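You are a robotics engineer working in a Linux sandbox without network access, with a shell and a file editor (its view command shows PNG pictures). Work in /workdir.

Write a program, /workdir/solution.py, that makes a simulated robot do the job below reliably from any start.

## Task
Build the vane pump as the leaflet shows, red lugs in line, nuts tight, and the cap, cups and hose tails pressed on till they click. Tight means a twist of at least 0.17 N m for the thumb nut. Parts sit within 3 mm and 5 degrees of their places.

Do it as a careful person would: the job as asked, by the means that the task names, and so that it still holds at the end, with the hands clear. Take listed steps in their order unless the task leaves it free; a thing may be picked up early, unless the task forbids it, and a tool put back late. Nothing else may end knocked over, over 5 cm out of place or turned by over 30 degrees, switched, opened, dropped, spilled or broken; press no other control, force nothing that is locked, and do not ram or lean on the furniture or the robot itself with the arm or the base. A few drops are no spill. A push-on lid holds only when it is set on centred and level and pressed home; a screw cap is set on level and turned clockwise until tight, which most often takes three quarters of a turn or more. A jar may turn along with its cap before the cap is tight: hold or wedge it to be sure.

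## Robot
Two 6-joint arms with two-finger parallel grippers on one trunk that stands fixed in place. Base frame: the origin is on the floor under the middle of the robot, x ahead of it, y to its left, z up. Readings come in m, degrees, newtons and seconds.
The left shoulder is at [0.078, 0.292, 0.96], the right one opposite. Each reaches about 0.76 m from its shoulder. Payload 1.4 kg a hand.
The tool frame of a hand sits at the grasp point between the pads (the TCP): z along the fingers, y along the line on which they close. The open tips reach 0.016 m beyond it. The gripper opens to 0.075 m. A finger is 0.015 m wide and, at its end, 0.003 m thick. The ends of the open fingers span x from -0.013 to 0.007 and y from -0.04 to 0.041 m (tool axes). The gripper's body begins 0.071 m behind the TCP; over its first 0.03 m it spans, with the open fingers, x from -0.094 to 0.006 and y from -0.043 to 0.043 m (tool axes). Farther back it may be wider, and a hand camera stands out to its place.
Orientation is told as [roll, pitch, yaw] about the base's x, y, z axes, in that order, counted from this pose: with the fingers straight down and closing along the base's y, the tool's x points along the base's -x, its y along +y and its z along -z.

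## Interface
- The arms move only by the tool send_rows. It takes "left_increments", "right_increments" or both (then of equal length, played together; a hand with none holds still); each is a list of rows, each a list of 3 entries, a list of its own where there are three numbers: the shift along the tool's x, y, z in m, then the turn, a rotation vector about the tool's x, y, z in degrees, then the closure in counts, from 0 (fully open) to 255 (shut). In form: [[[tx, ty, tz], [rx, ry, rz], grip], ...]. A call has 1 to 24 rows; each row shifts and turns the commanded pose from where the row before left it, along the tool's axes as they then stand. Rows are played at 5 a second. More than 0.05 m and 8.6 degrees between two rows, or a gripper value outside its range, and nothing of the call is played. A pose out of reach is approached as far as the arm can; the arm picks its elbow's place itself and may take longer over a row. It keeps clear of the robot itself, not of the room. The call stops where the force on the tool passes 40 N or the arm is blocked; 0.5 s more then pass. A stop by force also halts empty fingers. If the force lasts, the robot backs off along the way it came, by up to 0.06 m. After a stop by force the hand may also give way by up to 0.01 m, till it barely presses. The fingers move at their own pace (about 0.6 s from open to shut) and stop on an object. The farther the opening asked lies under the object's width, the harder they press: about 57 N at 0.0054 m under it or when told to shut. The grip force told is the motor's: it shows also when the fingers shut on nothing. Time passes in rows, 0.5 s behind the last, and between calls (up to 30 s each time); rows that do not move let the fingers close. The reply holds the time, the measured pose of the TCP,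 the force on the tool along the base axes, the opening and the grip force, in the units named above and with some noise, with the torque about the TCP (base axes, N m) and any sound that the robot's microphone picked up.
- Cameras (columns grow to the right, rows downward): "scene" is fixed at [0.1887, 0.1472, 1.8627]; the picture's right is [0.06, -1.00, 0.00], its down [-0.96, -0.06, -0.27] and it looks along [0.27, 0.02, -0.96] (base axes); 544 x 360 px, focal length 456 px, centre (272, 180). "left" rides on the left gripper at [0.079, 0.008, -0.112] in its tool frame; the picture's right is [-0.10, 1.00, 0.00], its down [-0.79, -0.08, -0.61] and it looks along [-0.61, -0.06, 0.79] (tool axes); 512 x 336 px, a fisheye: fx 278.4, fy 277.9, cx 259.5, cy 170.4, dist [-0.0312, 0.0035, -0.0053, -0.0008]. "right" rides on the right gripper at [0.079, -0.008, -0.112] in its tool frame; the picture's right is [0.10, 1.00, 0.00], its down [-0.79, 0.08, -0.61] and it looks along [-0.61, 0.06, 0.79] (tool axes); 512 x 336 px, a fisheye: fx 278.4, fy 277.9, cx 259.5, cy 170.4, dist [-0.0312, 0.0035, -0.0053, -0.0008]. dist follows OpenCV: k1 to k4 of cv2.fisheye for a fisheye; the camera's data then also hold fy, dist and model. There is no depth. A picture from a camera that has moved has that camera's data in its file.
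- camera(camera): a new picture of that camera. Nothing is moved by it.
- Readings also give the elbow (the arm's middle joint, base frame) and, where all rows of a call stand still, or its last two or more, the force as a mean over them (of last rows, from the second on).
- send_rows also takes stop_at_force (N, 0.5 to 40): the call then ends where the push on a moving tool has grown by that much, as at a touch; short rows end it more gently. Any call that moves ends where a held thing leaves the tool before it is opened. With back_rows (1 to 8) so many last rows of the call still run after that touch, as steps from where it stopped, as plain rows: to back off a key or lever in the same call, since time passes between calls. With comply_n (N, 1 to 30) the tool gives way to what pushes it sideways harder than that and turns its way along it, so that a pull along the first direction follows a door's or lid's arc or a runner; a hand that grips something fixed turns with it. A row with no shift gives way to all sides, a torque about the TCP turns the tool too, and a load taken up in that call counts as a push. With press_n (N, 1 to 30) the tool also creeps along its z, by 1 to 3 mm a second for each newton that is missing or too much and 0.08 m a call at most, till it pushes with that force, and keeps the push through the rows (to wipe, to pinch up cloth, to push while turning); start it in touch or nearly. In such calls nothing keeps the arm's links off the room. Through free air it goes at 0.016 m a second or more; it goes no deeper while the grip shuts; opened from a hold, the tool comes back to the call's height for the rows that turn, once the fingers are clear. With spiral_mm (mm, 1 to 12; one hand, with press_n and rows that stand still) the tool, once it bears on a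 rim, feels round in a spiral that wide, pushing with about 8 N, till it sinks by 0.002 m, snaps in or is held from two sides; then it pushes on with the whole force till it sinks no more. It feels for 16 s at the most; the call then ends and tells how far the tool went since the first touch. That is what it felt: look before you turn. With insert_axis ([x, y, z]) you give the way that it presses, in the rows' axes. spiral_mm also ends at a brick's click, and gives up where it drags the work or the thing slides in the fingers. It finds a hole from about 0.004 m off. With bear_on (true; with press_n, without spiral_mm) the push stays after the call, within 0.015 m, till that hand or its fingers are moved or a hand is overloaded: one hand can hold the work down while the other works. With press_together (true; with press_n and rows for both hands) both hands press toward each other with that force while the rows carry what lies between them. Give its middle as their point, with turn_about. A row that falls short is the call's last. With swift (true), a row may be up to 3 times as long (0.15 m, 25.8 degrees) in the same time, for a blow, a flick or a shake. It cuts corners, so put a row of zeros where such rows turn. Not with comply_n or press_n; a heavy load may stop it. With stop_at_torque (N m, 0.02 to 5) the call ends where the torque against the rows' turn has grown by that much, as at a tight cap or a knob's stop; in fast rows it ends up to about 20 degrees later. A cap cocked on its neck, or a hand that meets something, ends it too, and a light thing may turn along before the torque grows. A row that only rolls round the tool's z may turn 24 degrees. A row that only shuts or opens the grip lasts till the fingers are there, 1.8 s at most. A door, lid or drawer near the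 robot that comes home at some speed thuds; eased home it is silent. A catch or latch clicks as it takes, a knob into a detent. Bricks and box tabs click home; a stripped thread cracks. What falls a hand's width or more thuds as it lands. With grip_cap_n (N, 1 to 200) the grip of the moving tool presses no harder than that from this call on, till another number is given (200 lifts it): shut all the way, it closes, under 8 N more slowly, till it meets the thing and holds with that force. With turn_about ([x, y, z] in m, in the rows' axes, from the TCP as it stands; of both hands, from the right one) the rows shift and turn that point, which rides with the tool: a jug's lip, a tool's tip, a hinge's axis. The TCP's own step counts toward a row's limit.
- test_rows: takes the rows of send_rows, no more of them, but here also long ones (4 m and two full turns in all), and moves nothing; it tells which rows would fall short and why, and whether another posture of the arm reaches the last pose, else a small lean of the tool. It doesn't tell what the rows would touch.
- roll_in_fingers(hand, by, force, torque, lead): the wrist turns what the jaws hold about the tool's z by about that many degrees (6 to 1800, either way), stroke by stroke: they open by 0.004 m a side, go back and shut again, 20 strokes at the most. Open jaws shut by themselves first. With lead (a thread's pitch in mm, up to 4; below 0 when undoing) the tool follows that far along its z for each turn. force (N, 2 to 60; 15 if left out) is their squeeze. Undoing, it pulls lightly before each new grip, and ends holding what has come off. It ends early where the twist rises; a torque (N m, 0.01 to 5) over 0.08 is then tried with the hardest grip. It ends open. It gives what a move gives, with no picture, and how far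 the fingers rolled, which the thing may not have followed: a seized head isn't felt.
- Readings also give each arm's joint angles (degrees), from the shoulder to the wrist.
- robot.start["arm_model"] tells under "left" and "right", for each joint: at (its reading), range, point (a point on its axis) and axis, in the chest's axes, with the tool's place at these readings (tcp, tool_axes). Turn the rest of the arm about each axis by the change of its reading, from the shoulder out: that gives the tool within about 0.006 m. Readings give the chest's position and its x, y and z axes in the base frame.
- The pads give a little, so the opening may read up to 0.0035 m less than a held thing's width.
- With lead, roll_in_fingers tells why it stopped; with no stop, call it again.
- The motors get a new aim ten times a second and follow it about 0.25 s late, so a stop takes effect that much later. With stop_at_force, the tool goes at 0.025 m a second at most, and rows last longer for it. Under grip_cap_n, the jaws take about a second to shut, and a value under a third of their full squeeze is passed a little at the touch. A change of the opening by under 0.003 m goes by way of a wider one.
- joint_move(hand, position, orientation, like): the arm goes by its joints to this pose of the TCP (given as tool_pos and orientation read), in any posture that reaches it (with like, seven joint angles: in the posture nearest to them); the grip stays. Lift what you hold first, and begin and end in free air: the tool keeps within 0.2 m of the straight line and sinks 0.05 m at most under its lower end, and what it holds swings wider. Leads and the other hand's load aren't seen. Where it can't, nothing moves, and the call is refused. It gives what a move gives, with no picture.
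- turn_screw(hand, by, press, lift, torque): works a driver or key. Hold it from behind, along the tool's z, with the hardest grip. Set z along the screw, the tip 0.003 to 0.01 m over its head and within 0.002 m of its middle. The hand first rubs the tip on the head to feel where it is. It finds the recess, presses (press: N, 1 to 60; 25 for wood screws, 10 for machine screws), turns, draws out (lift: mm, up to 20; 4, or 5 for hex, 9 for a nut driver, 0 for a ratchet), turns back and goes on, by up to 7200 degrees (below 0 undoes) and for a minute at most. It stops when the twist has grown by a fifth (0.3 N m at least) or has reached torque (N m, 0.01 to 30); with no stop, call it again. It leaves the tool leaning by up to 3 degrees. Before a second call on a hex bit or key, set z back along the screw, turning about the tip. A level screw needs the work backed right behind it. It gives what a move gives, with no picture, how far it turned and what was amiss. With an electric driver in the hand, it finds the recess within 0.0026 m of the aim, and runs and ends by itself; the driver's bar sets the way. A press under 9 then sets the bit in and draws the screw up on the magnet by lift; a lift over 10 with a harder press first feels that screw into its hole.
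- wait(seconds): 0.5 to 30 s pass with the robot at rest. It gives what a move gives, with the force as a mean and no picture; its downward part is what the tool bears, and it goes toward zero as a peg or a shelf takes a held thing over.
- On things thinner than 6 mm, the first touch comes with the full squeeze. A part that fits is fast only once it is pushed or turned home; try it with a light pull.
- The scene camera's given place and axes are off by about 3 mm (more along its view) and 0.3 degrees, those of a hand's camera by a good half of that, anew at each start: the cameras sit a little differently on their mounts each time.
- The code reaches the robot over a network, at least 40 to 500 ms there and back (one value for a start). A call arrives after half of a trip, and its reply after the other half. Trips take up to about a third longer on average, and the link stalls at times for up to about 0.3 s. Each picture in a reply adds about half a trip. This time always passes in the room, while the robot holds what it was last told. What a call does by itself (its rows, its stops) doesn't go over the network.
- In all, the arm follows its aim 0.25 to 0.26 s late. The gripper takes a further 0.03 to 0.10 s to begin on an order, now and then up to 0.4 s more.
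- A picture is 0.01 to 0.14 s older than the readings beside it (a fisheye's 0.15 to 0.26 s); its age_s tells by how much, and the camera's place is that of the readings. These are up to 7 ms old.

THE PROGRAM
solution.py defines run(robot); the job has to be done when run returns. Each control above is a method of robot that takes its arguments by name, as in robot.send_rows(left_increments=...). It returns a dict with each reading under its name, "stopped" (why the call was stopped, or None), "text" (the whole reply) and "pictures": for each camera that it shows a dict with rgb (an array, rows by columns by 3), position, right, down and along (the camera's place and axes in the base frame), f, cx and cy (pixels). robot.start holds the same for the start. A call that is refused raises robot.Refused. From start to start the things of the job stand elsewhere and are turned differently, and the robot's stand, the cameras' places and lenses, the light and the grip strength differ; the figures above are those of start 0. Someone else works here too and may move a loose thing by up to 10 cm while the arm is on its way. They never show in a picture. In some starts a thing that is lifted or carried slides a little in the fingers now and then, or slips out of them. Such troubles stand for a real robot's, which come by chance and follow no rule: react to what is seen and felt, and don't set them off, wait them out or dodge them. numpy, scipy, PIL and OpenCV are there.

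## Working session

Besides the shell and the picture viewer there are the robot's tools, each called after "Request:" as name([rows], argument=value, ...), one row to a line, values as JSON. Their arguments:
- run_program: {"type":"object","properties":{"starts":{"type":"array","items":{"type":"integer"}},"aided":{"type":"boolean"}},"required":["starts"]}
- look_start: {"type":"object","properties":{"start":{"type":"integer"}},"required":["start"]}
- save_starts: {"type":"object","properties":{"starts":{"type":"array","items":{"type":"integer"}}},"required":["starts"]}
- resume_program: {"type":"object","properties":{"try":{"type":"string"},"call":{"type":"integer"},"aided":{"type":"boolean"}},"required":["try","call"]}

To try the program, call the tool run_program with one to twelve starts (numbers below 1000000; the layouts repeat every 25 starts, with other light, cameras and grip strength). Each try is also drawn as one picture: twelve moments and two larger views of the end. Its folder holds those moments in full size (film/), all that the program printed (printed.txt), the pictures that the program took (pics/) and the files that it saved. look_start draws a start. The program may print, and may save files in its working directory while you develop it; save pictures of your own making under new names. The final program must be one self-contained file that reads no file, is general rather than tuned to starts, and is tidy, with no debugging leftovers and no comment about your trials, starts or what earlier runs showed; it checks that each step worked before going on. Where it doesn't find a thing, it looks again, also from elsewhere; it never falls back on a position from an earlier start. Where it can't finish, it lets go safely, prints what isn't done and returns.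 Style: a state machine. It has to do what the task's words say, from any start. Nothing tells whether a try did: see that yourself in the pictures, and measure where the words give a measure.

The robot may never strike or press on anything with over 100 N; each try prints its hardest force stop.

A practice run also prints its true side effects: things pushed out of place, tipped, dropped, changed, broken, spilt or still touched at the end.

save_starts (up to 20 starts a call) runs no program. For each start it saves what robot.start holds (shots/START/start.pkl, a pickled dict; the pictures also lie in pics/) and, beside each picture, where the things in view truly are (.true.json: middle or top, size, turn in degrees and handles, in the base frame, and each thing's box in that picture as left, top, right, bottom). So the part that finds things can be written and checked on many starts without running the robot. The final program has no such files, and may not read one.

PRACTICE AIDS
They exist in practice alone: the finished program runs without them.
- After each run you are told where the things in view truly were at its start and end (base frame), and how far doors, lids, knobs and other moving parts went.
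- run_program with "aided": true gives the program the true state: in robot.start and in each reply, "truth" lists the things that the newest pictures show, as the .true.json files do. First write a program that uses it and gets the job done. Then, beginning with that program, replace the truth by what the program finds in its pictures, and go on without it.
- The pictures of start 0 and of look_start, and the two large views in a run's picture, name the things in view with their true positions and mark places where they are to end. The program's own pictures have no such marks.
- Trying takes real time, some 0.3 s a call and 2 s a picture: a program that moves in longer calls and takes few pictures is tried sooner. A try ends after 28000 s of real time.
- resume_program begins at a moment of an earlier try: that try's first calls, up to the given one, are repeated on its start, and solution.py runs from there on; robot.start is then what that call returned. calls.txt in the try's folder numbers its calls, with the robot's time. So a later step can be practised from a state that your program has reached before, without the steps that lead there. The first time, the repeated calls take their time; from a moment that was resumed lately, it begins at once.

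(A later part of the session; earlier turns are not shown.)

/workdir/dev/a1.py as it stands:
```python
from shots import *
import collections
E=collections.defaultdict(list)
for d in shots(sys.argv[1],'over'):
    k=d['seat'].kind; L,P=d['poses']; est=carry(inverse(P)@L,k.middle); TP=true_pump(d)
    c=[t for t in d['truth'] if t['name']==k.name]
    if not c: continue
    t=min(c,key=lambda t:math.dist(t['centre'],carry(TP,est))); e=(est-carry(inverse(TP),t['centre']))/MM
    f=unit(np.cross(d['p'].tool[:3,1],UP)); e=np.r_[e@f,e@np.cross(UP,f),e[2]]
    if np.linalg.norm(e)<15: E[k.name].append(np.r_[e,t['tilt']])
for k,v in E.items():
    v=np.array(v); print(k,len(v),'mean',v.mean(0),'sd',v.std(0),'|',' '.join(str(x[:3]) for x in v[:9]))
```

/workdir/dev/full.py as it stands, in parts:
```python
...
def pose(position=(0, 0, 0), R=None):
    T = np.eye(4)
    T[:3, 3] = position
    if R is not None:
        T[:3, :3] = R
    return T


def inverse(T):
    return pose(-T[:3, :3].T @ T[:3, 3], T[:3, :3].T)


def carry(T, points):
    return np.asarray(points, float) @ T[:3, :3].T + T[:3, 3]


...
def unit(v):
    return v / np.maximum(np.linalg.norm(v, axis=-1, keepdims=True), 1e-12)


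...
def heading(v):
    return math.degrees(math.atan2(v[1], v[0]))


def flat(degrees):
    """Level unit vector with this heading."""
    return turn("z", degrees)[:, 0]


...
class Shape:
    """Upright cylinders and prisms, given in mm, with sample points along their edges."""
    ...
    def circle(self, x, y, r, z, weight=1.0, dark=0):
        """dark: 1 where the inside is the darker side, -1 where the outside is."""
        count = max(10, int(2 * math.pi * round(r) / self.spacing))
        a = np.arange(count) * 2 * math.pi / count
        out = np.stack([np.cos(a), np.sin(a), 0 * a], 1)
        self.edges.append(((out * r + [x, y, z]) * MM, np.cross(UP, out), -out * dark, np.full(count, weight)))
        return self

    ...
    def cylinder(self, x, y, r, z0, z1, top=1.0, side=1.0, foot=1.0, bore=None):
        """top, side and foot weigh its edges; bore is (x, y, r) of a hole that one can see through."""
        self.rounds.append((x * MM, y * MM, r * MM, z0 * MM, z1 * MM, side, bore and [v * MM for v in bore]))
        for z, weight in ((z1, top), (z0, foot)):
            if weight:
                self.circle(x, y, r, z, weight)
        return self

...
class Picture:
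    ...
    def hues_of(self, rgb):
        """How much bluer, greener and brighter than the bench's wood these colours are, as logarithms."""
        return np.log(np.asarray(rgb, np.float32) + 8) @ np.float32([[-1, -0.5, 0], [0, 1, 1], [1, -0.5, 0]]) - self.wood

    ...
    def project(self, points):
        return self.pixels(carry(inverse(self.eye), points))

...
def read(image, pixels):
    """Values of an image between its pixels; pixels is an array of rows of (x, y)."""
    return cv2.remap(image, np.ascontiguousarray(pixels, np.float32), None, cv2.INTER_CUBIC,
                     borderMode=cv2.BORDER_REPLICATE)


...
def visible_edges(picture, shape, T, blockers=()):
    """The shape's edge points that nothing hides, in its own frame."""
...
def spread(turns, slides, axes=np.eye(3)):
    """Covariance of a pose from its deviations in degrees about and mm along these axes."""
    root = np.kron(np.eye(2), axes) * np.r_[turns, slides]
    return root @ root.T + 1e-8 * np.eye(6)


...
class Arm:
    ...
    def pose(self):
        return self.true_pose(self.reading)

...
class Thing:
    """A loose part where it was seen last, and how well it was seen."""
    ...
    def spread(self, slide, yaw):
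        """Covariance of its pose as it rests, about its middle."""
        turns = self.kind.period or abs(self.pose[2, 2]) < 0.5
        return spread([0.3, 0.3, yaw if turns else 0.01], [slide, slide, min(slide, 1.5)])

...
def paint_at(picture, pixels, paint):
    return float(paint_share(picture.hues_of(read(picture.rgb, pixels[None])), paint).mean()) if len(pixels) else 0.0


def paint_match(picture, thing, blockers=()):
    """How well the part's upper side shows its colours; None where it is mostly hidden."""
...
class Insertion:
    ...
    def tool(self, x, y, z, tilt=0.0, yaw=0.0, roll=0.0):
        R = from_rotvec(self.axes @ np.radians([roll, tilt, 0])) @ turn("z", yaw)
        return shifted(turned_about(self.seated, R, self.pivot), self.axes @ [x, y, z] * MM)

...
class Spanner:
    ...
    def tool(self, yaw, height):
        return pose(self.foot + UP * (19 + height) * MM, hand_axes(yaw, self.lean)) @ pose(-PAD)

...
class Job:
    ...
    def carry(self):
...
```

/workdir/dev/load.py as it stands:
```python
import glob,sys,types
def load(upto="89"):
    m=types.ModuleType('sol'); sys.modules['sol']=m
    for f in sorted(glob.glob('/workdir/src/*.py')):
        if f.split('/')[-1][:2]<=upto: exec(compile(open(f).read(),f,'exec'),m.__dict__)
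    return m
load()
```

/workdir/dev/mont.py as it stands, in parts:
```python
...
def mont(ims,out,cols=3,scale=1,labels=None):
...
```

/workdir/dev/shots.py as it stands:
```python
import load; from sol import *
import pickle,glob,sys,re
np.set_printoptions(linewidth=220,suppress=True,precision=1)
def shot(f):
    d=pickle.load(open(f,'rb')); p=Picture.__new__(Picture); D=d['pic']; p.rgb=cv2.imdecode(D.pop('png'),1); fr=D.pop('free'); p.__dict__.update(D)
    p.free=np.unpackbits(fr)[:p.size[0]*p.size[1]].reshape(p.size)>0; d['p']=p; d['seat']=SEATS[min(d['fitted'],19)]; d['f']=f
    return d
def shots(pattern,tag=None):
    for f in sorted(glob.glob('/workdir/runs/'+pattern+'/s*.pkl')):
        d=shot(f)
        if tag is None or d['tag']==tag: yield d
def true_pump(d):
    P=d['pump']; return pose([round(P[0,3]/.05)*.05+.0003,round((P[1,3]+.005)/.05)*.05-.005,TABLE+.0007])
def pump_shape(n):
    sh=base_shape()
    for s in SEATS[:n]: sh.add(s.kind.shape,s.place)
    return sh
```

```bash
cd /workdir; for s in 3 13; do echo == $s; grep -v "^# \|shot\|heights\|settle\|   at \|goal lift" runs/041_start$s/log.txt | cut -c1-150 | awk '/^## 16/{p=1} p'; done | cut -c1-130
```

```text
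== 3
## 16 filter cup right [0.8 0.  0.7 0. ] [ 8. 45. 90. 25. 93.  6.] at [ 518.9 -238.9  756.1] rest 0
   hover 0.58 0.82/124 [-0.   0.3  1.3 -1.4] miss [-3.4  0.4 -1.7]
   closed 33.9 31.4 [-1.   1.4 -2.2]
   held ['0.90/91', '0.90/91', '0.69/93', '0.21/109'] [ 0.  -1.6 -0.   0.4  0.3 -0.9]
   held ['0.83/91', '0.70/92', '0.35/87', '0.26/101'] [ 0.2 -0.1 -0.1 -0.1 -0.1  0.1]
   pump 0.58/400 [ 0.4 -0.   0.2 -0.9 -0.7 -0.1]
   way ['0.1@0', '0.5@-45', '0.9@-90'] [ 40.  56.  49.  57.  83. -21.]
   try (0, 0) [ 4.4 -3.7 -2.1] [-5.4 -2.6 -7.7] [  0.9  -2.2 -11.6  -0.2   0.2   0.2]
   sink [ 1.8 -3.5  4.9 -0.2  0.2  0.2] h 6.4 [-3.4 -4.   2.2]
   >> heard: snap
   try (0, 0) [-0.4 -2.  -2.2] [-4.3 -1.8 -1.8] [-2.5 -1.2 -9.2  0.6  0.3  0.1]
   release h -1.2
   >> heard: pop
   pump 0.54/362 [ 0.   0.4 -0.2 -0.7  0.6  0. ]
   check h -2.0 score 0.11 fast True 
## 17 filter cup right [1.2 0.2 1.  0. ] [-18.  11. 146.  17.  97.  40.] at [ 273.  -360.2  757.4] rest 0
   hover 0.78 0.84/114 [ 0.   2.7 -0.8 -2.7] miss [-2.3  0.2  0.7]
   closed 34.3 31.2 [-2.9  0.8 -0.6]
   held ['0.93/73', '0.91/73', '0.72/73', '0.29/75'] [-0.5 -1.2  0.   0.6  0.4 -0.4]
   held ['0.93/73', '0.86/73', '0.31/74', '0.25/75'] [ 0.2  0.2 -0.   0.2 -0.   0. ]
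   pump 0.58/599 [-0.2 -0.1  0.1 -0.3  1.4 -0. ]
   way ['0.4@0', '0.8@45', '1.2@90'] [20. 42. 76. 60. 98. 63.]
   try (0, 0) [ 4.   0.2 -2.6] [-5.4 -0.7 -6.7] [  2.4  -0.5 -11.9  -0.4   0.    0.1]
   sink [ 2.5 -1.4  4.1  0.2  0.1  0.6] h 5.6 [-2.7 -1.4  2.3]
   try (0, 0) [ 0.2 -0.8 -2.3] [-1.1 -0.4 -1.7] [-0.6 -1.1 -2.4  0.4  0.2  0.4]
   try (-2, 0) [ 0.5 -0.8 -2.6] [-2.4  1.  -7.4] [-0.6  1.2 -8.8  0.2  0.1  0.7]
   >> heard: snap
   press 8 [-0.4  1.2 -4.6  0.  -0.1  0.4] h -3.1 [ 0.8 -1.   7.1] True
   release h -2.0
   pump 0.56/536 [-0.1 -0.2  0.1 -0.2  2.   0.5]
   check h -2.2 score 0.73 fast True 
## 18 blue hose tail right [0.8 0.  0.7 0. ] [-6. 56. 69. 46. 89. -7.] at [ 529.4 -351.2  761.4] rest 0
   hover 0.43 0.55/132 [-0.   0.4 -0.8 -1.3] miss [-2.4  1.5  0.2]
   closed 18.3 34.1 [-0.3  3.1 -0.5]
   held ['0.51/92', '0.48/91', '0.28/91', '0.23/88'] [ 0.3  0.9 -0.1 -0.3  0.3 -0.3]
   held ['0.51/92', '0.49/91', '0.24/96', '0.24/95'] [ 0.  -0.1 -0.   0.   0.  -0.1]
   pump 0.53/387 [-0.   0.5 -0.2  0.5 -0.2 -0.5]
   way ['0.9@-90', '1.1@-45', '2.0@-135'] [ 45.  55.  61.  55.  84. -32.]
   try (0, 0) [ 1.5  0.1 -1.6] [ 4.2 -0.1 -6.2] [  1.8  -0.1 -10.    0.2   0.2   0.2]
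   >> heard: snap
   sink [ 2.8 -0.3 -0.2  0.3 -0.  -0.2] h 1.3 [-2.8 -2.   4.5]
   release h 2.2
   pump 0.50/437 [-0.1  1.  -0.4 -0.   1.6 -0.3]
   check h 1.1 score 0.45 fast True TRUTH [-0.9 -0.7  1.1] foot 6 tilt 0 yaw -79.0
## 19 red hose tail right [1.2 0.5 0.7 0. ] [  1.   3. 156.  11.  73. -59.] at [ 258.4 -279.9  761.2] rest 0
   hover 0.29 0.60/139 [ 0.   2.5  0.7 -1.1] miss [-1.9  0.4  0.1]
   closed 18.7 32.7 [-2.5  1.6 -1.4]
   held ['0.55/100', '0.49/100', '0.45/99', '0.26/109'] [ 0.4  0.3 -0.1  0.1  0.1  0.2]
   held ['0.48/100', '0.49/100', '0.25/107', '0.18/114'] [ 0.1 -0.4 -0.1  0.1  0.1 -0. ]
   pump 0.62/488 [ 0.9 -0.   0.2 -0.5  0.2  0.3]
   way ['0.5@0', '1.1@45', '1.3@-45'] [ 22.  30. 107.  31.  74. -53.]
   try (0, 0) [-2.5 -2.7 -0.6] [ 4.3 -1.9 -0.3] [ 5.6 -2.3 -1.2 -1.1  0.1 -0.1]
   try (-2, 0) [-4.9 -1.4 -1. ] [ 0.7 -1.3 -4.2] [-0.3 -1.6 -8.3  0.1 -0.   0. ]
   >> heard: snap
   sink [-1.  -2.1 -1.1  0.2 -0.3  0.5] h 0.4 [-2.7 -2.2  5.6]
   release h 0.9
   pump 0.64/552 [ 0.6 -0.1  0.2 -0.1  0.3  0.9]
   check h 0.4 score 0.40 fast True TRUTH [-0.8 -0.7  1.1] foot 6 tilt 0 yaw -156.0
The pump is built.
real 2145
== 13
## 16 filter cup left [1.3 0.4 0.9 0. ] [43. 60. 62. 25. 88. -3.] at [484.1 -91.3 757.5] rest 0
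   hover 0.55 0.73/164 [ 0.  -1.1 -5.4 -2.6] miss [-0.7  1.5  2.3]
   closed 34.2 31.3 [ 3.   2.9 -0.2]
   held ['0.79/100', '0.72/99', '0.26/111', '0.25/113'] [ 0.1 -2.  -0.1  0.6 -0.2 -1.2]
   held ['0.83/100', '0.81/100', '0.30/109', '0.31/111'] [ 0.1  0.1 -0.1  0.2 -0.1 -0.2]
   pump 0.65/969 [ 0.1  0.3  0.  -0.8  0.3 -0.3]
   way ['0.5@0', '0.9@-45', '1.3@-90'] [ 13.  23. 107.  23.  75. -31.]
   try (0, 0) [ 5.3 -2.1 -1.2] [-5.6 -2.5 -0.3] [-4.8 -1.7 -1.3  1.   0.1  0.1]
   try (-2, 0) [ 5.6 -0.2 -1.2] [-1.  -1.8 -0.7] [-1.3 -1.6 -1.1  0.4  0.2  0. ]
   try (0, 2.5) [ 4.7  0.9 -1.3] [-5.1  0.1 -2.8] [ 1.2 -0.6 -7.2 -0.4  0.2 -0.1]
   sink [ 1.8 -1.3  9.3 -0.2  0.1 -0. ] h 10.8 [-1.8  0.1  1.9]
   try (0, 0) [0.6 0.1 2.3] [-3.  -0.   2.8] [-2.   0.6  1.   0.7  0.   0.5]
   try (-2, 0) [ 0.4 -1.   3.1] [-3.1 -0.7  4. ] [-2.9 -0.6  3.   0.8  0.2  0.2]
   try (0, 2.5) [1.5 1.6 2.4] [-2.3  1.6 -1.2] [-1.3  2.4 -1.8  0.1  0.1  0.2]
   >> heard: snap
   sink [-1.5  1.5  0.6  0.2  0.2  0.5] h -1.5 [-2.7  0.   2.7]
   release h -0.6
   pump 0.67/821 [-0.1  0.1 -0.  -0.7  0.4  0.4]
   check h -2.0 score 0.69 fast True TRUTH [-1.2  1.8  1.1] foot 24 tilt 0 yaw -36.0
## 17 filter cup right [0.8 0.  0.8 0. ] [ -7.  24. 127.   9.  88.  -3.] at [ 399.1 -336.   758. ] rest 0
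   hover 0.46 0.74/130 [ 0.   5.4  3.9 -2.3] miss [ 0.7  3.5 -0.8]
## 17 filter cup right [0.8 0.  0.8 0. ] [ -6.  25. 126.   9.  89.  -2.] at [ 404.5 -332.1  755.7] rest 0
   hover 0.52 0.76/128 [ 0.   0.7 -0.  -0.4] miss [ 0.4  2.4 -2.1]
   closed 34.2 31.4 [0.8 8.6 0.2]
   held ['0.92/95', '0.89/96', '0.16/89', '0.25/114'] [ 0.1 -1.3 -0.   0.7  0.3 -2. ]
   held ['0.72/96', '0.64/97', '0.20/105', '0.20/111'] [ 0.   0.1 -0.   0.3 -0.  -0.6]
   pump 0.75/633 [-0.2 -0.   0.1 -1.6  1.4  0.5]
   way ['0.3@0', '0.6@-45', '0.8@45'] [ 36.  56.  51.  61.  76. -48.]
   try (0, 0) [  1.7  -2.2 -11.3] [ -6.6  -0.5 -10.3] [  2.2  -0.6 -16.   -1.4   0.1   0.2]
   sink [ 2.5 -1.6  4.4 -0.7  0.2  0.3] h 5.9 [-3.6 -2.8  2.4]
   try (0, 0) [-1.1 -1.8 -4.2] [-2.4 -1.2 -4.8] [-0.5 -0.8 -4.7 -0.3  2.7 -0.1]
   sink [-0.  -1.5 -0.1 -0.1  1.  -0.8] h 1.4 [-3.9 -5.8  7.4]
   press 8 [ 0.1 -1.4 -1.5 -0.3  0.6 -1.2] h 0.0 [ 3.8 -1.3  8.4] False
   press 12 [ 0.9 -1.3 -3.4 -0.7  0.8 -1.7] h -1.9 [ 4.7 -2.  11.4] False
   press 16 [ 1.3 -1.4 -4.8 -0.8  0.7 -1.6] h -3.3 [ 1.9 -3.3 16.6] False
   press 20 [ 1.6 -1.1 -5.7 -0.6  0.5 -1.6] h -4.2 [ 0.4 -3.  19.1] False
   press 24 [ 4.1 -1.  -7.8 -0.8  0.3 -1.7] h -6.3 [ 1.9 -3.1 23.1] False
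   release h -0.6
   pump 0.75/564 [-0.   0.   0.2 -1.7  1.7  1.3]
   check h -1.2 score 0.05 fast False TRUTH [-0.4  1.8  2.1] foot 25 tilt 0 yaw 65.0
## 18 blue hose tail left [1.5 0.6 0.9 0. ] [ 68.  43.  92.  23.  82. -22.] at [ 231.3 -122.9  761.6] rest 0
   hover 0.49 0.65/139 [-0.  -1.1 -1.2 -1.8] miss [-0.6  0.1  2.9]
   closed 18.6 32.1 [0.3 2.5 0.2]
   held ['0.56/97', '0.52/100', '0.20/108', '0.21/106'] [ 0.1 -0.1 -0.   0.3 -0.2 -0.6]
   held ['0.60/97', '0.49/100', '0.20/107', '0.21/108'] [-0.   0.   0.   0.1 -0.  -0.1]
   pump 0.74/675 [-0.1  0.2 -0.2 -0.7  0.3  0.8]
   way ['0.3@0', '0.5@45', '0.7@-45'] [ 17.  23. 117.  21.  81. -28.]
   try (0, 0) [-1.2 -0.6 -2. ] [ 7.1 -0.4 -1.7] [10.6  0.3 -2.3 -1.7 -0.2  0.5]
   try (-2, 0) [-4.5 -1.6 -2. ] [ 0.1  0.4 -2.2] [ 7.8  0.6 -0.6 -1.3 -0.2  0.3]
   try (0, 2.5) [-1.1  1.6 -2.7] [ 7.6  1.8 -1.6] [11.9  0.7 -1.8 -2.   0.1 -0. ]
   try (0, -2.5) [-3.2 -5.2 -1.8] [10.3 -3.6 -1.8] [ 9.9 -3.2 -2.4 -1.7  0.2  0.1]
   held ['0.62/98', '0.48/100', '0.21/109', '0.21/109'] [-0.1 -0.1  0.   0.  -0.1 -0. ]
   pump 0.75/656 [-0.   0.1 -0.2 -1.4 -0.8  0.6]
   way ['0.3@0', '0.5@45', '0.7@-45'] [ 17.  23. 117.  20.  80. -28.]
   try (0, 0) [-6.4 -0.7  3.4] [10.8 -7.7 -1.3] [10.8 -7.7 -1.3  6.1 -0.1 -1. ]
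   try (-2, 0) [-8.  -1.3  3.9] [12.  -7.8 -1.4] [12.  -7.8 -1.4  5.7 -0.5 -1.2]
   try (0, 2.5) [-4.8  0.5  4.3] [12.6 -5.8 -1.3] [12.6 -5.8 -1.3  5.5  0.  -1.4]
   try (0, -2.5) [ -0.  -10.   -1.2] [ 4.1 -8.2 -1.8] [ 2.9 -9.6 -2.3 -0.7 -0.2 -0.6]
   held ['0.63/98', '0.50/100', '0.24/109', '0.23/107'] [-0.   0.1  0.   0.1 -0.  -0.1]
   pump 0.75/665 [-0.   0.2 -0.3 -1.4 -1.1  0.7]
   way ['0.3@0', '0.5@45', '0.7@-45'] [ 17.  24. 117.  20.  80. -28.]
   try (0, 0) [-1.3 -0.6 -2.3] [ 5.9 -0.3 -1.4] [12.3  0.2 -1.5 -2.4 -0.3  0.7]
   try (-2, 0) [-5.4 -1.7 -2. ] [-0.2  0.4 -3.4] [ 7.8 -0.1 -0.2 -1.1 -0.6  0.3]
   try (0, 2.5) [-0.7  0.3 -4. ] [ 0.6  0.9 -3.6] [ 9.2  0.6 -0.4 -1.3 -0.4  0.1]
   try (0, -2.5) [-2.5 -4.6 -1.7] [ 2.1 -2.7 -2.7] [ 7.6 -2.6 -1.2 -1.  -1.1  0.2]
   held ['0.27/99', '0.36/97', '0.24/106', '0.18/115'] [ 0.1 -2.4 -0.   0.1  0.1  0.4]
   down [-2.   1.7 -1.3]
## 18 blue hose tail left [0.9 0.  0.9 0. ] [ 50.  29. 118.  11.  91.   3.] at [308.   14.3 761.5] rest 0
   hover 0.00 0.03/138 [ 0.  -0.6  4.3 -0.3] miss [-0.5  0.7 -0.4]
## 18 blue hose tail left [11.  0. inf  0.] [ 50.  32. 118.  19.  90.   2.] at [285.1  40.7 749.6] rest 2
   hover 0.50 0.59/146 [ 0.2 -0.8 -1.9 -1.5] miss [0.9 0.5 3. ]
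   closed 18.6 32.3 [2.1 2.  1.6]
   held ['0.56/90', '0.55/90', '0.30/94', '0.29/94'] [ 0.  -0.1  0.1  0.4 -0.2 -0.1]
   held ['0.60/90', '0.57/90', '0.26/94', '0.24/92'] [ 0.   0.2  0.  -0.1  0.  -0. ]
   down [-0.1  0.7 -1.3]
## 18 blue hose tail left [6.6 4.5 2.1 1.9] [ -8.  32. 140.  11.  58.  79.] at [312.4 200.7 750. ] rest 2
   hover 0.64 0.75/116 [ 1.1 -1.6  2.1 -1.8] miss [-0.9  2.  -0.5]
   closed 18.6 32.2 [3.3 3.1 1.8]
   held ['0.79/90', '0.75/92', '0.59/90', '0.63/94'] [ 0.1 -0.5 -0.1 -2.  -0.3 -1.6]
   held ['0.65/92', '0.45/92', '0.38/98', '0.25/113'] [-0.  -0.7  0.  -0.1 -0.   0.1]
   pump 0.68/967 [ 0.  -0.4 -0.  -2.3 -1.2 -0.4]
   way ['2.5@-135', '2.6@135', '2.7@-90'] [ 20.  16. 157. -51.  94.   1.]
   try (0, 0) [-6.5  2.7 -0.8] [ 4.7  1.7 -1.1] [ 1.1 -0.6 -2.8 -0.1  0.1 -0.6]
   try (-2, 0) [-7.9  2.  -0.5] [ 6.4  4.8 -0.5] [ 3.5  5.7 -1.1 -0.5  1.   0. ]
   try (0, 2.5) [-5.5  5.4 -0.5] [ 8.5  5.8 -0.4] [ 3.4  7.7 -1.2 -0.7  0.8 -0.3]
   try (0, -2.5) [-4.9 -0.3 -0.7] [ 4.  1. -3.] [ 1.  -0.6 -4.3 -0.1  0.5 -0.4]
   >> heard: snap
   sink [ 1.3 -0.9 -0.6 -0.2 -0.1 -0.6] h 0.6 [-2.4  0.6  1.9]
   release h 1.6
   pump 0.67/968 [ 0.  -0.3  0.1 -1.9 -0.7  0.3]
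   check h 0.4 score 0.47 fast True TRUTH [-1.2  1.6  1.1] foot 6 tilt 0 yaw -106.0
## 19 red hose tail right [0.9 0.1 0.8 0. ] [ 13.   8. 151.   4.  80. -27.] at [ 289.1 -238.9  760.9] rest 0
   hover 0.34 0.57/139 [-0.   2.5  3.5 -0.5] miss [ 3.5  4.3 -3. ]
   closed 20.2 32.7 [-2.3  8.  -0.2]
   held ['0.30/110', '0.31/107', '0.25/118', '0.23/121'] [ 0.1 -1.2 -0.1 -0.5 -0.3  0.2]
   held ['0.33/109', '0.31/107', '0.20/118', '0.23/121'] [ 0.1  0.2 -0.  -0.1 -0.1  0.1]
   pump 0.66/488 [ 0.4  0.2  0.4 -1.3  1.1  0.2]
   way ['0.3@0', '0.8@45', '1.1@-45'] [ 41.  45.  80.  39.  80. -30.]
   try (0, 0) [-5.1  0.3 -2.3] [-0.4 -2.5 -5.4] [ 9.6 -1.2  1.8 -2.4  0.3  0. ]
   try (-2, 0) [-7.9 -0.  -1.5] [ 0.6 -2.3 -6.8] [ 9.1 -0.2  1.5 -2.2  0.   0. ]
   try (0, 2.5) [-4.3  0.3 -2.4] [ 1.   0.3 -6. ] [ 0.8 -0.6 -7.4 -1.1 -0.3 -0.3]
   >> heard: snap
   sink [-2.2 -0.5 -1.5 -0.3 -0.7  0.4] h 0.0 [-2.  -2.2  5.2]
   release h 1.0
   pump 0.67/525 [ 0.4  0.2  0.3 -0.7  1.1  1.4]
   check h 0.0 score 0.39 fast True TRUTH [-0.4  1.6  1.1] foot 6 tilt 0 yaw 152.0
The pump is built.
real 2487
```

```bash
cd /workdir/dev && python a1.py '041*' | cut -c1-250
```

```text
dowel pin 8 mean [-0.8 -0.1  0.7  1.4] sd [1.3 0.3 0.8 0.5] | [ 0.3 -0.4  0.5] [ 0.3 -0.1  0.3] [-1.2  0.1  1.5] [-2.5 -0.3  1.7] [ 1.2 -0.4 -0.4] [-0.8  0.6 -0.4] [-0.9 -0.3  1.2] [-2.9  0.3  1.2]
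slotted rotor 4 mean [-0.5 -0.4 -0.3  0.8] sd [0.4 0.7 0.3 0.4] | [-0.5  0.7 -0.4] [-0.5 -0.7 -0.2] [-0.9 -0.4 -0.6] [ 0.1 -1.1  0.1]
cylinder ring 4 mean [2.1 1.2 0.3 0.5] sd [1.6 1.  0.2 0.5] | [ 3.2 -0.1  0.5] [-0.7  2.8  0.1] [3.  1.1 0.6] [2.9 0.9 0.1]
carbon vane 16 mean [-0.1 -0.2  0.5  0.6] sd [1.  0.6 0.8 0.6] | [0.1 0.7 0.3] [-1.7  1.  -0.5] [ 0.1 -0.3  0. ] [0.8 0.1 0.3] [-0.7 -0.8  1.5] [-0.2 -0.   1.5] [-0.8 -0.2  0.5] [0.1 0.  1. ] [-2.1 -1.   1.4]
end plate 4 mean [ 1.   2.9 -0.9  0.2] sd [1.7 1.3 0.4 0.4] | [ 0.2  4.  -1.4] [-0.4  4.  -1.1] [ 3.9  0.8 -0.5] [ 0.4  2.7 -0.8]
thumb nut 18 mean [ 2.1  0.  -2.7  1.6] sd [0.7 0.6 1.5 1.6] | [ 2.4  1.1 -2.6] [ 2.2  0.  -2.1] [ 0.4  0.5 -6.3] [ 1.1  0.8 -6.8] [ 3.   0.5 -1.1] [ 1.7 -0.3 -1.8] [ 3.1 -0.  -2.1] [ 2.8  0.1 -2.1] [ 2.2  0.8 -2.5]
ball bearing 3 mean [ 0.4 -0.  -0.7  2. ] sd [0.8 0.5 0.7 0.8] | [ 0.4  0.6 -1.3] [ 1.4 -0.2 -1.1] [-0.5 -0.5  0.4]
bearing cap 2 mean [ 0.9  0.9 -2.   3. ] sd [0.  0.4 0.3 0. ] | [ 0.9  1.3 -2.4] [ 0.9  0.5 -1.7]
felt filter 17 mean [ 1.6 -0.1 -1.5  1.2] sd [0.5 0.5 0.2 0.6] | [ 0.9  0.8 -1.1] [ 1.7 -0.6 -1.4] [ 1.3 -0.  -1.1] [ 0.9 -0.4 -1.4] [ 0.9 -0.7 -1.4] [ 1.2 -0.5 -1.3] [ 2.   0.4 -1.3] [ 1.7  0.5 -1.7] [ 1.6  0.5 -1.4]
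filter cup 2 mean [ 2.3 -0.2 -2.9  2. ] sd [0.2 0.4 0.5 0. ] | [ 2.   0.2 -2.4] [ 2.5 -0.6 -3.4]
blue hose tail 5 mean [ 1.7  0.2 -0.8  0.6] sd [0.8 0.3 0.9 0.8] | [ 2.2 -0.2 -1.9] [ 2.3  0.3 -1.3] [ 1.7  0.8 -1.3] [ 2.1  0.  -0.2] [0.2 0.1 0.5]
red hose tail 2 mean [ 2.5 -0.3 -0.9  7.5] sd [0.2 0.8 0.4 6.5] | [ 2.7 -1.1 -1.3] [ 2.3  0.5 -0.5]
```

```bash
cd /workdir/dev && cat mont.py | head -20; cat > a2.py <<'EOF'
from shots import *
from mont import mont
ims=[];seen={}
for d in shots('041*','over'):
    k=d['seat'].kind
    if k in (NUT,FILTER,CUP,CAP,BLUE_TAIL,BEARING,RED_TAIL) and seen.get(k,0)<(2 if k in (CUP,) else 1):
        seen[k]=seen.get(k,0)+1; p=d['p']; T=d['poses'][0]; c=p.project(carry(T,k.middle)); S=5; r=52 if k is not CAP else 70; S=520/(2*r)
        M=np.array([[S,0,-(c[0]-r)*S],[0,S,-(c[1]-r)*S]]); im=cv2.warpAffine(p.rgb,M,(520,520),flags=cv2.INTER_CUBIC)
        for u in p.project(carry(T,visible_edges(p,k.shape,T)[0])):
            v=M@[*u,1]; cv2.circle(im,(int(v[0]*16),int(v[1]*16)),18,(0,255,0),-1,cv2.LINE_AA,4)
        ims.append(im)
mont(ims,'/workdir/v/a.png',4,0.9)
EOF
python a2.py
```

```text
import sys,pickle,numpy as np,cv2
def mont(ims,out,cols=3,scale=1,labels=None):
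    ims=[cv2.resize(i,None,fx=scale,fy=scale,interpolation=cv2.INTER_CUBIC) if scale!=1 else i.copy() for i in ims]
    h=max(i.shape[0] for i in ims); w=max(i.shape[1] for i in ims)
    rows=(len(ims)+cols-1)//cols
    W=np.zeros((rows*h,cols*w,3),np.uint8)
    for k,i in enumerate(ims):
        if i.ndim==2: i=np.dstack([i]*3)
        i=np.ascontiguousarray(i)
        if labels: cv2.putText(i,str(labels[k]),(3,14),0,0.5,(255,255,0),1)
        W[(k//cols)*h:(k//cols)*h+i.shape[0],(k%cols)*w:(k%cols)*w+i.shape[1]]=i
    cv2.imwrite(out,W[...,::-1])
if __name__=='__main__':
    S=pickle.load(open(sys.argv[1]+'/shots.pkl','rb'))
    idx=eval(sys.argv[2]) if len(sys.argv)>2 else range(len(S))
    cols=int(sys.argv[3]) if len(sys.argv)>3 else 3
    sc=float(sys.argv[4]) if len(sys.argv)>4 else 1
    print(len(S))
    mont([S[i]['rgb'] for i in idx],'/workdir/v/a.png',cols,sc,[f"{i} {S[i].get('tag','')}" for i in idx])
```

View /workdir/v/a.png

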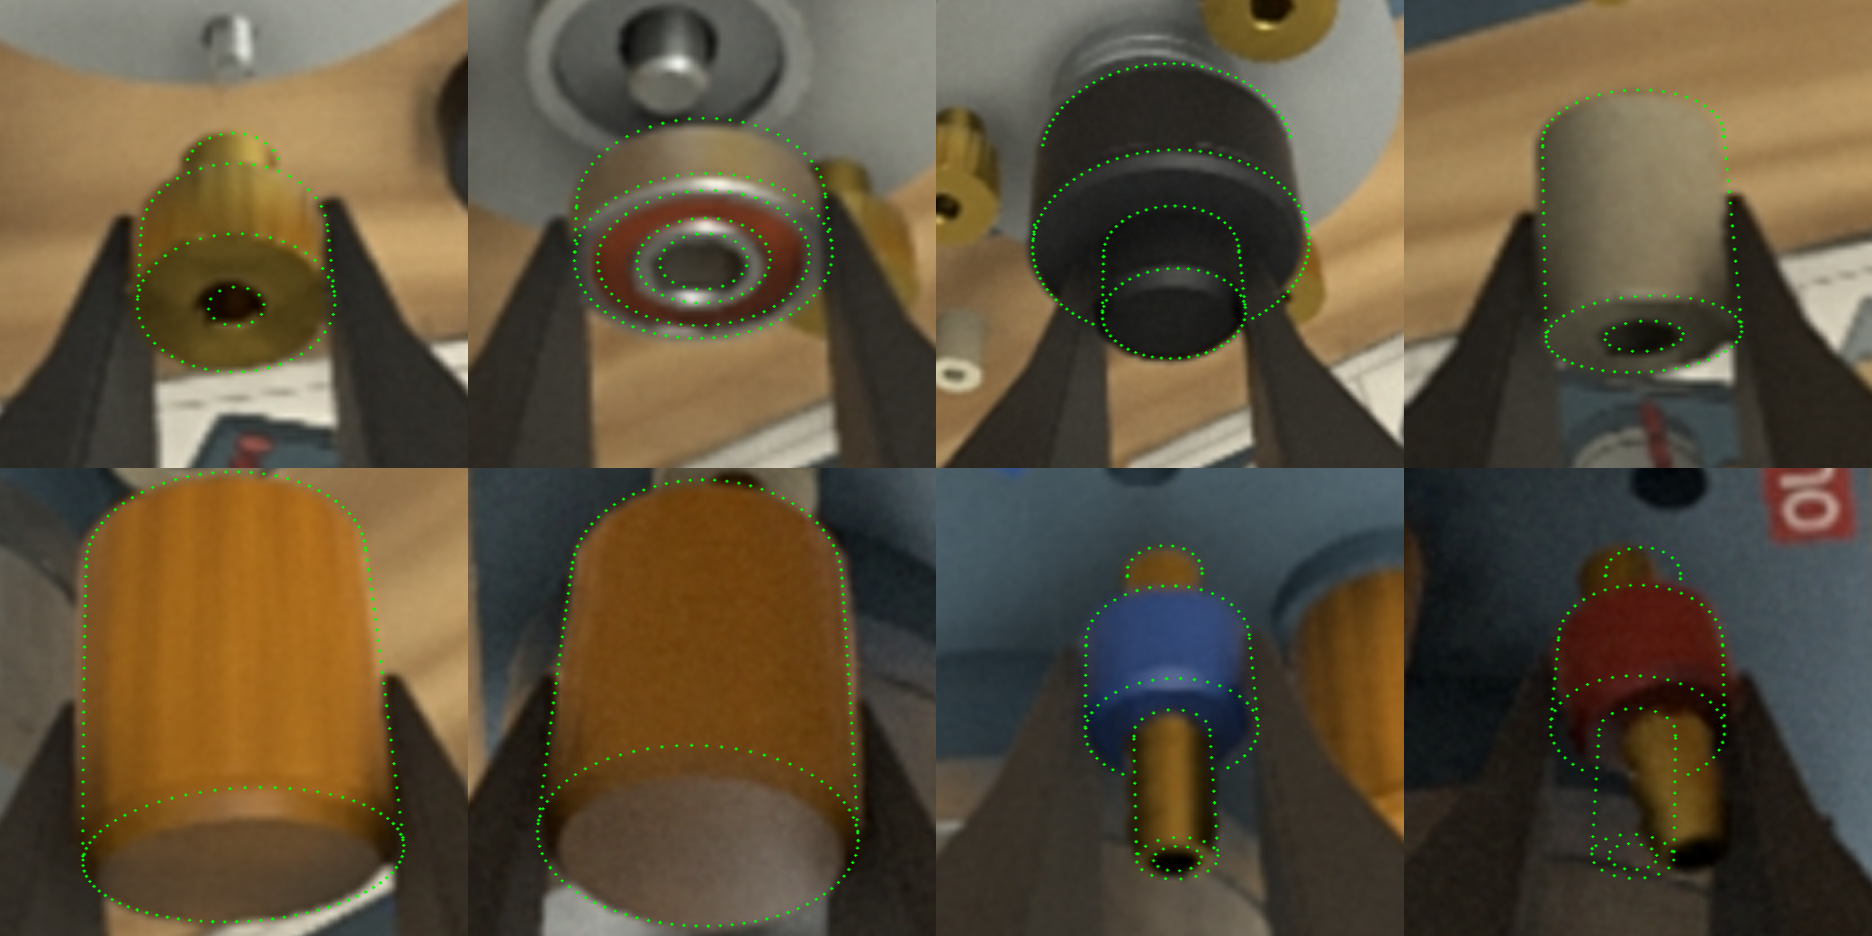

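```bash
cd /workdir/dev && cat > a3.py <<'EOF'
from shots import *
import collections
D=collections.defaultdict(list)
for d in shots(sys.argv[1],'over'):
    k=d['seat'].kind; L,P=d['poses']; TP=true_pump(d); est=carry(inverse(P)@L,k.middle)
    c=[t for t in d['truth'] if t['name']==k.name]
    if not c: continue
    t=min(c,key=lambda t:math.dist(t['centre'],carry(TP,est))); d['c']=carry(P@inverse(TP),t['centre']); d['tilt']=t['tilt']
    if math.dist(d['c'],carry(L,k.middle))<.007 and t['tilt']<5 and len(D[k.name.split()[-1]])<10: D[k.name.split()[-1]].append(d)
def lathe2(steps,rims=(),upper=0,lower=0):
    sh=Shape(1.5)
    for r,z0,z1,*w in steps: sh.cylinder(0,0,r,z0,z1,*w)
    for bore,z in ((upper,steps[-1][2]-.01),(lower,.01)):
        if bore: sh.circle(0,0,bore,z,dark=1)
    return sh
def test(name,label,sh):
    E=[]
    for d in D[name]:
        p=d['p']; L=d['poses'][0]; k=d['seat'].kind; ax=p.tool[:3,:3]
        f=Fit(p,sh,L,spread([.7,3,.7],[3,.4,3],ax),carry(p.tool,PAD),reach=6); f=Fit(p,sh,f.pose,spread([.7,3,.7],[3,.4,3],ax),carry(p.tool,PAD),reach=3)
        e=(carry(f.pose,k.middle)-d['c'])/MM; fw=unit(np.cross(ax[:,1],UP)); u=(inverse(d['poses'][1])@f.pose)[:3,2]
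        E.append([e@fw,e[2],np.degrees(f.pose[:3,2]@fw),d['tilt'],f.support*100])
    E=np.array(E); print(name,label,len(E),E.mean(0),E.std(0),E[:,2].round(0),E[:,3])
if __name__=='__main__':
  for r in (11,10.8,10.6):
    for h in (24,24.5): test('nut',(r,h),lathe2([(5.9,0,12.2),(r,12.2,h)],(),3.1,3.1))
  for r in (11,10.8,10.6):
    for h in (26,25.5): test('filter',(r,h),lathe2([(r,0,h)],(),4.4,4.4))
  for r in (17.5,17.2,16.9):
    for top,sh in ((15.5,39),(15,39),(14.5,38.5)): test('cup',(r,top,sh),lathe2([(r,0,sh,0),(top,sh,41,1,0,0)],(),0,14))
  for r,b in ((22.5,1.5),(22.2,1.5),(22.2,1),(22.5,1)): test('cap',(r,b),lathe2([(r,0,22-b,.5),(r-b,22-b,22,.5,0,0),(11,22,35-b,.5),(11-b,35-b,35,.5,0,0)],(),0,19))
  for r,b,q in ((10,1,4.0),(9.8,1,4),(9.6,1,4),(9.8,1.5,4),(9.8,1,3.7)): test('tail',(r,b,q),lathe2([(4.8,0,12),(r,12,26-b,.5),(r-b,26-b,26,.5,0,0),(q,26,43)],(),2.6,2.6))
  for r,h in ((15,8.6),(14.8,8.6),(15,8),(14.8,8)): test('bearing',(r,h),lathe2([(r,0,h)],(),5.1).circle(0,0,12.3,h).circle(0,0,7.75,h))
EOF
python a3.py '041*'
```

```text
nut (11, 24) 10 [ 1.8 -2.9 -0.5  1.3 67.9] [ 1.1  1.7  1.7  1.  22.3] [-0. -0. -1. -5.  0.  2. -1.  1.  0. -0.] [1. 0. 3. 3. 0. 1. 2. 1. 1. 1.]
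nut (11, 24.5) 10 [ 3.1 -4.1 -0.7  1.3 68.3] [ 1.4  1.4  1.3  1.  21.9] [-0. -1. -1. -4. -0.  1. -1.  0. -0. -0.] [1. 0. 3. 3. 0. 1. 2. 1. 1. 1.]
nut (10.8, 24) 10 [ 1.3 -2.4 -1.1  1.3 67.8] [ 0.9  1.8  1.6  1.  22.6] [-1. -1. -2. -5. -0.  1. -1.  0. -1. -1.] [1. 0. 3. 3. 0. 1. 2. 1. 1. 1.]
nut (10.8, 24.5) 10 [ 2.6 -3.6 -1.3  1.3 69.1] [ 1.3  1.5  1.3  1.  22.3] [-1. -1. -2. -5. -1.  1. -2. -0. -1. -1.] [1. 0. 3. 3. 0. 1. 2. 1. 1. 1.]
nut (10.6, 24) 10 [ 0.7 -1.9 -1.6  1.3 67.6] [ 0.9  1.8  1.5  1.  23. ] [-1. -2. -2. -5. -1.  1. -2. -1. -1. -1.] [1. 0. 3. 3. 0. 1. 2. 1. 1. 1.]
nut (10.6, 24.5) 10 [ 2.  -3.1 -1.9  1.3 69.3] [ 1.2  1.6  1.2  1.  22.7] [-2. -2. -2. -5. -1.  0. -3. -1. -2. -2.] [1. 0. 3. 3. 0. 1. 2. 1. 1. 1.]
filter (11, 26) 10 [ 1.5 -1.4  0.1  1.1 82.7] [0.1 0.3 0.7 0.5 3.4] [-0.  0.  0. -0. -0.  0. -1. -0.  1.  2.] [2. 1. 1. 1. 1. 1. 0. 1. 2. 1.]
filter (11, 25.5) 10 [ 0.6 -0.3  0.5  1.1 84.6] [0.2 0.3 0.8 0.5 2.9] [ 0.  1.  0.  0. -0.  0. -0.  0.  1.  2.] [2. 1. 1. 1. 1. 1. 0. 1. 2. 1.]
filter (10.8, 26) 10 [ 0.5 -0.6 -0.1  1.1 80.2] [0.2 0.3 0.7 0.5 4.2] [-0. -0. -0. -0. -1. -0. -1. -1.  1.  1.] [2. 1. 1. 1. 1. 1. 0. 1. 2. 1.]
filter (10.8, 25.5) 10 [-0.4  0.6  0.3  1.1 83.1] [0.2 0.3 0.7 0.5 3.3] [ 0.  0.  0. -0. -0.  0. -0. -0.  1.  2.] [2. 1. 1. 1. 1. 1. 0. 1. 2. 1.]
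filter (10.6, 26) 10 [-0.4  0.2 -0.2  1.1 76.4] [0.3 0.5 0.8 0.5 5.5] [-1. -0.  1. -1. -1. -0. -1. -1.  0.  1.] [2. 1. 1. 1. 1. 1. 0. 1. 2. 1.]
filter (10.6, 25.5) 10 [-1.4  1.4  0.2  1.1 79.8] [0.2 0.4 0.8 0.5 4.6] [-0.  0.  2. -0. -1.  0. -1. -0.  1.  2.] [2. 1. 1. 1. 1. 1. 0. 1. 2. 1.]
cup (17.5, 15.5, 39) 2 [ 0.2 -0.6 -3.7  2.  80.4] [0.5 0.4 0.1 0.  3.2] [-4. -4.] [2. 2.]
cup (17.5, 15, 39) 2 [ 0.5 -0.4  1.1  2.  89.9] [0.1 0.  0.3 0.  3.2] [1. 1.] [2. 2.]
cup (17.5, 14.5, 38.5) 2 [-0.   0.1  0.1  2.  87.9] [0.  0.2 0.4 0.  4.1] [ 1. -0.] [2. 2.]
cup (17.2, 15.5, 39) 2 [-0.5 -0.3 -3.5  2.  76.4] [0.6 0.5 0.  0.  1.1] [-3. -3.] [2. 2.]
cup (17.2, 15, 39) 2 [-0.2  0.   1.4  2.  89.1] [0.1 0.1 0.3 0.  2.3] [2. 1.] [2. 2.]
cup (17.2, 14.5, 38.5) 2 [-0.8  0.6  0.3  2.  88.3] [0.1 0.3 0.4 0.  0. ] [ 1. -0.] [2. 2.]
cup (16.9, 15.5, 39) 2 [-1.2  0.  -3.3  2.  71.8] [0.2 0.4 0.  0.  0.7] [-3. -3.] [2. 2.]
cup (16.9, 15, 39) 2 [-0.8  0.3  1.6  2.  85.1] [0.1 0.1 0.3 0.  5.9] [2. 1.] [2. 2.]
cup (16.9, 14.5, 38.5) 2 [-1.5  0.9  0.5  2.  84.7] [0.1 0.4 0.4 0.  4.7] [1. 0.] [2. 2.]
cap (22.5, 1.5) 2 [ 0.4 -0.2  2.1  3.  66.5] [0.2 0.3 0.4 0.  0.5] [2. 2.] [3. 3.]
cap (22.2, 1.5) 2 [-0.6  0.7  2.   3.  66.9] [0.1 0.3 0.3 0.  0.8] [2. 2.] [3. 3.]
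cap (22.2, 1) 2 [-1.3  1.1 -1.7  3.  57.4] [0.  0.3 0.3 0.  3.2] [-1. -2.] [3. 3.]
cap (22.5, 1) 2 [-0.4  0.4 -2.   3.  57.2] [0.1 0.3 0.3 0.  3.4] [-2. -2.] [3. 3.]
tail (10, 1, 4.0) 6 [ 2.  -0.7 -1.5  0.7 58.7] [1.1 0.9 1.  0.7 4. ] [-1. -0. -1. -3. -2. -2.] [0. 0. 0. 1. 2. 1.]
tail (9.8, 1, 4) 6 [ 1.3 -0.1 -1.8  0.7 57.4] [1.1 0.8 0.8 0.7 3.2] [-2. -1. -1. -3. -2. -3.] [0. 0. 0. 1. 2. 1.]
tail (9.6, 1, 4) 6 [ 0.8  0.2 -1.9  0.7 55.7] [1.3 0.8 0.7 0.7 4.3] [-2. -1. -2. -3. -2. -3.] [0. 0. 0. 1. 2. 1.]
tail (9.8, 1.5, 4) 6 [ 0.2  0.9 -2.7  0.7 62.8] [1.5 0.7 0.3 0.7 3.3] [-2. -3. -3. -2. -3. -3.] [0. 0. 0. 1. 2. 1.]
tail (9.8, 1, 3.7) 6 [ 1.8 -0.5 -1.9  0.7 59.4] [1.3 1.  0.8 0.7 2.4] [-1. -1. -1. -3. -2. -3.] [0. 0. 0. 1. 2. 1.]
bearing (15, 8.6) 3 [ 1.4 -1.3 -0.2  2.  72.9] [0.5 0.6 0.7 0.8 1.6] [-0. -1.  1.] [2. 1. 3.]
bearing (14.8, 8.6) 3 [ 0.6 -0.6 -0.2  2.  74. ] [0.4 0.6 0.7 0.8 1.6] [-1. -1.  1.] [2. 1. 3.]
bearing (15, 8) 3 [-0.7  0.8  0.9  2.  74.8] [0.1 0.3 0.7 0.8 3.7] [0. 0. 2.] [2. 1. 3.]
bearing (14.8, 8) 3 [-1.6  1.5  0.9  2.  74.4] [0.2 0.4 0.6 0.8 3.4] [0. 1. 2.] [2. 1. 3.]
```

```bash
cd /workdir/dev && cat > a4.py <<'EOF'
from shots import *
from mont import mont
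import collections
np.set_printoptions(precision=2)
ims=[];lab=[];S=collections.defaultdict(list)
for d in shots(sys.argv[1]):
    k=d['seat'].kind
    if d['tag'] not in('hover','check'): continue
    p=d['p']; T=d['poses'][0]; t=Thing(k,T); m=paint_match(p,t)
    S[k.name].append(-1 if m is None else m)
    if k is CUP and t.rest==0:
        top=p.project(carry(T,k.skins[0][0][1])); e=carry(inverse(T),p.eye[:3,3]); a=heading(e)
        side=p.project(carry(T,np.array([flat(a+b)*.017+UP*z for b in range(-50,51,10) for z in (.008,.016,.024,.032)])))
        h=[np.median(p.hues_of(read(p.rgb,x[None]))[0],0) for x in (top,side)]
        print(d['f'][-22:],d['tag'],h[0],h[1],'%.2f %.2f'%(m or -1,paint_at(p,side,'orange')))
        c=p.project(t.middle); r=60; ims.append(cv2.warpAffine(p.rgb,np.array([[2,0,-(c[0]-r)*2],[0,2,-(c[1]-r)*2]]),(240,240))); lab.append(d['f'][-14:-4])
for k,v in S.items(): print(k,np.sort(v)[:14])
mont(ims,'/workdir/v/a.png',7,1,lab)
EOF
python a4.py '041*'
```

```text
s/041_start13/s086.pkl hover [-0.67  0.16 -0.15] [-1.02  0.3  -0.43] 0.56 0.83
s/041_start13/s090.pkl check [-0.78  0.21 -0.15] [-0.94  0.25 -0.28] 0.74 0.72
s/041_start13/s091.pkl hover [-0.7   0.16 -0.26] [-1.01  0.25 -0.57] 0.39 0.65
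s/041_start13/s092.pkl hover [-0.72  0.17 -0.22] [-1.05  0.27 -0.56] 0.47 0.68
s/041_start13/s096.pkl check [-0.3   0.02 -0.37] [-1.02  0.24 -0.63] 0.01 0.57
s/041_start21/s095.pkl hover [-0.49  0.1  -0.23] [-1.11  0.32 -0.51] 0.09 0.80
s/041_start21/s096.pkl hover [-0.41  0.07 -0.2 ] [-1.08  0.31 -0.49] 0.04 0.87
s/041_start21/s097.pkl hover [-0.38  0.06 -0.33] [-1.07  0.31 -0.6 ] 0.03 0.81
s/041_start21/s098.pkl hover [-0.34  0.05 -0.24] [-1.08  0.32 -0.54] 0.04 0.86
s/041_start21/s099.pkl hover [-0.42  0.08 -0.18] [-1.08  0.32 -0.48] 0.06 0.86
ns/041_start3/s086.pkl hover [-0.74  0.17 -0.24] [-1.03  0.27 -0.53] 0.50 0.76
ns/041_start3/s090.pkl check [-0.53  0.11 -0.48] [-0.47  0.19 -0.42] 0.02 0.02
ns/041_start3/s091.pkl hover [-0.88  0.23 -0.16] [-0.87  0.21 -0.56] 0.85 0.53
ns/041_start3/s095.pkl check [-0.89  0.23 -0.18] [-0.49  0.08 -0.76] 0.80 0.10
dowel pin [0.72 0.84 0.84 0.85 0.85 0.86 0.87 0.87 0.87 0.87 0.87 0.87 0.87 0.88]
slotted rotor [0.   0.47 0.56 0.57 0.57 0.58 0.62 0.62 0.65]
cylinder ring [0.73 0.76 0.77 0.77 0.79 0.8  0.81 0.82]
carbon vane [0.54 0.62 0.65 0.68 0.72 0.73 0.81 0.83 0.83 0.83 0.84 0.84 0.84 0.84]
end plate [0.   0.78 0.79 0.8  0.81 0.81 0.82 0.83 0.84]
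thumb nut [0.79 0.79 0.8  0.81 0.82 0.82 0.83 0.83 0.83 0.83 0.83 0.83 0.84 0.84]
ball bearing [0.37 0.51 0.53 0.58 0.77 0.84]
bearing cap [0.77 0.8  0.8  0.82 0.83 0.84]
felt filter [0.74 0.74 0.75 0.77 0.77 0.77 0.78 0.78 0.78 0.78 0.78 0.78 0.78 0.78]
filter cup [0.01 0.02 0.03 0.04 0.04 0.06 0.09 0.39 0.47 0.5  0.56 0.74 0.8  0.85]
blue hose tail [0.   0.53 0.58 0.6  0.61 0.72 0.72]
red hose tail [0.23 0.34 0.35 0.4 ]
```

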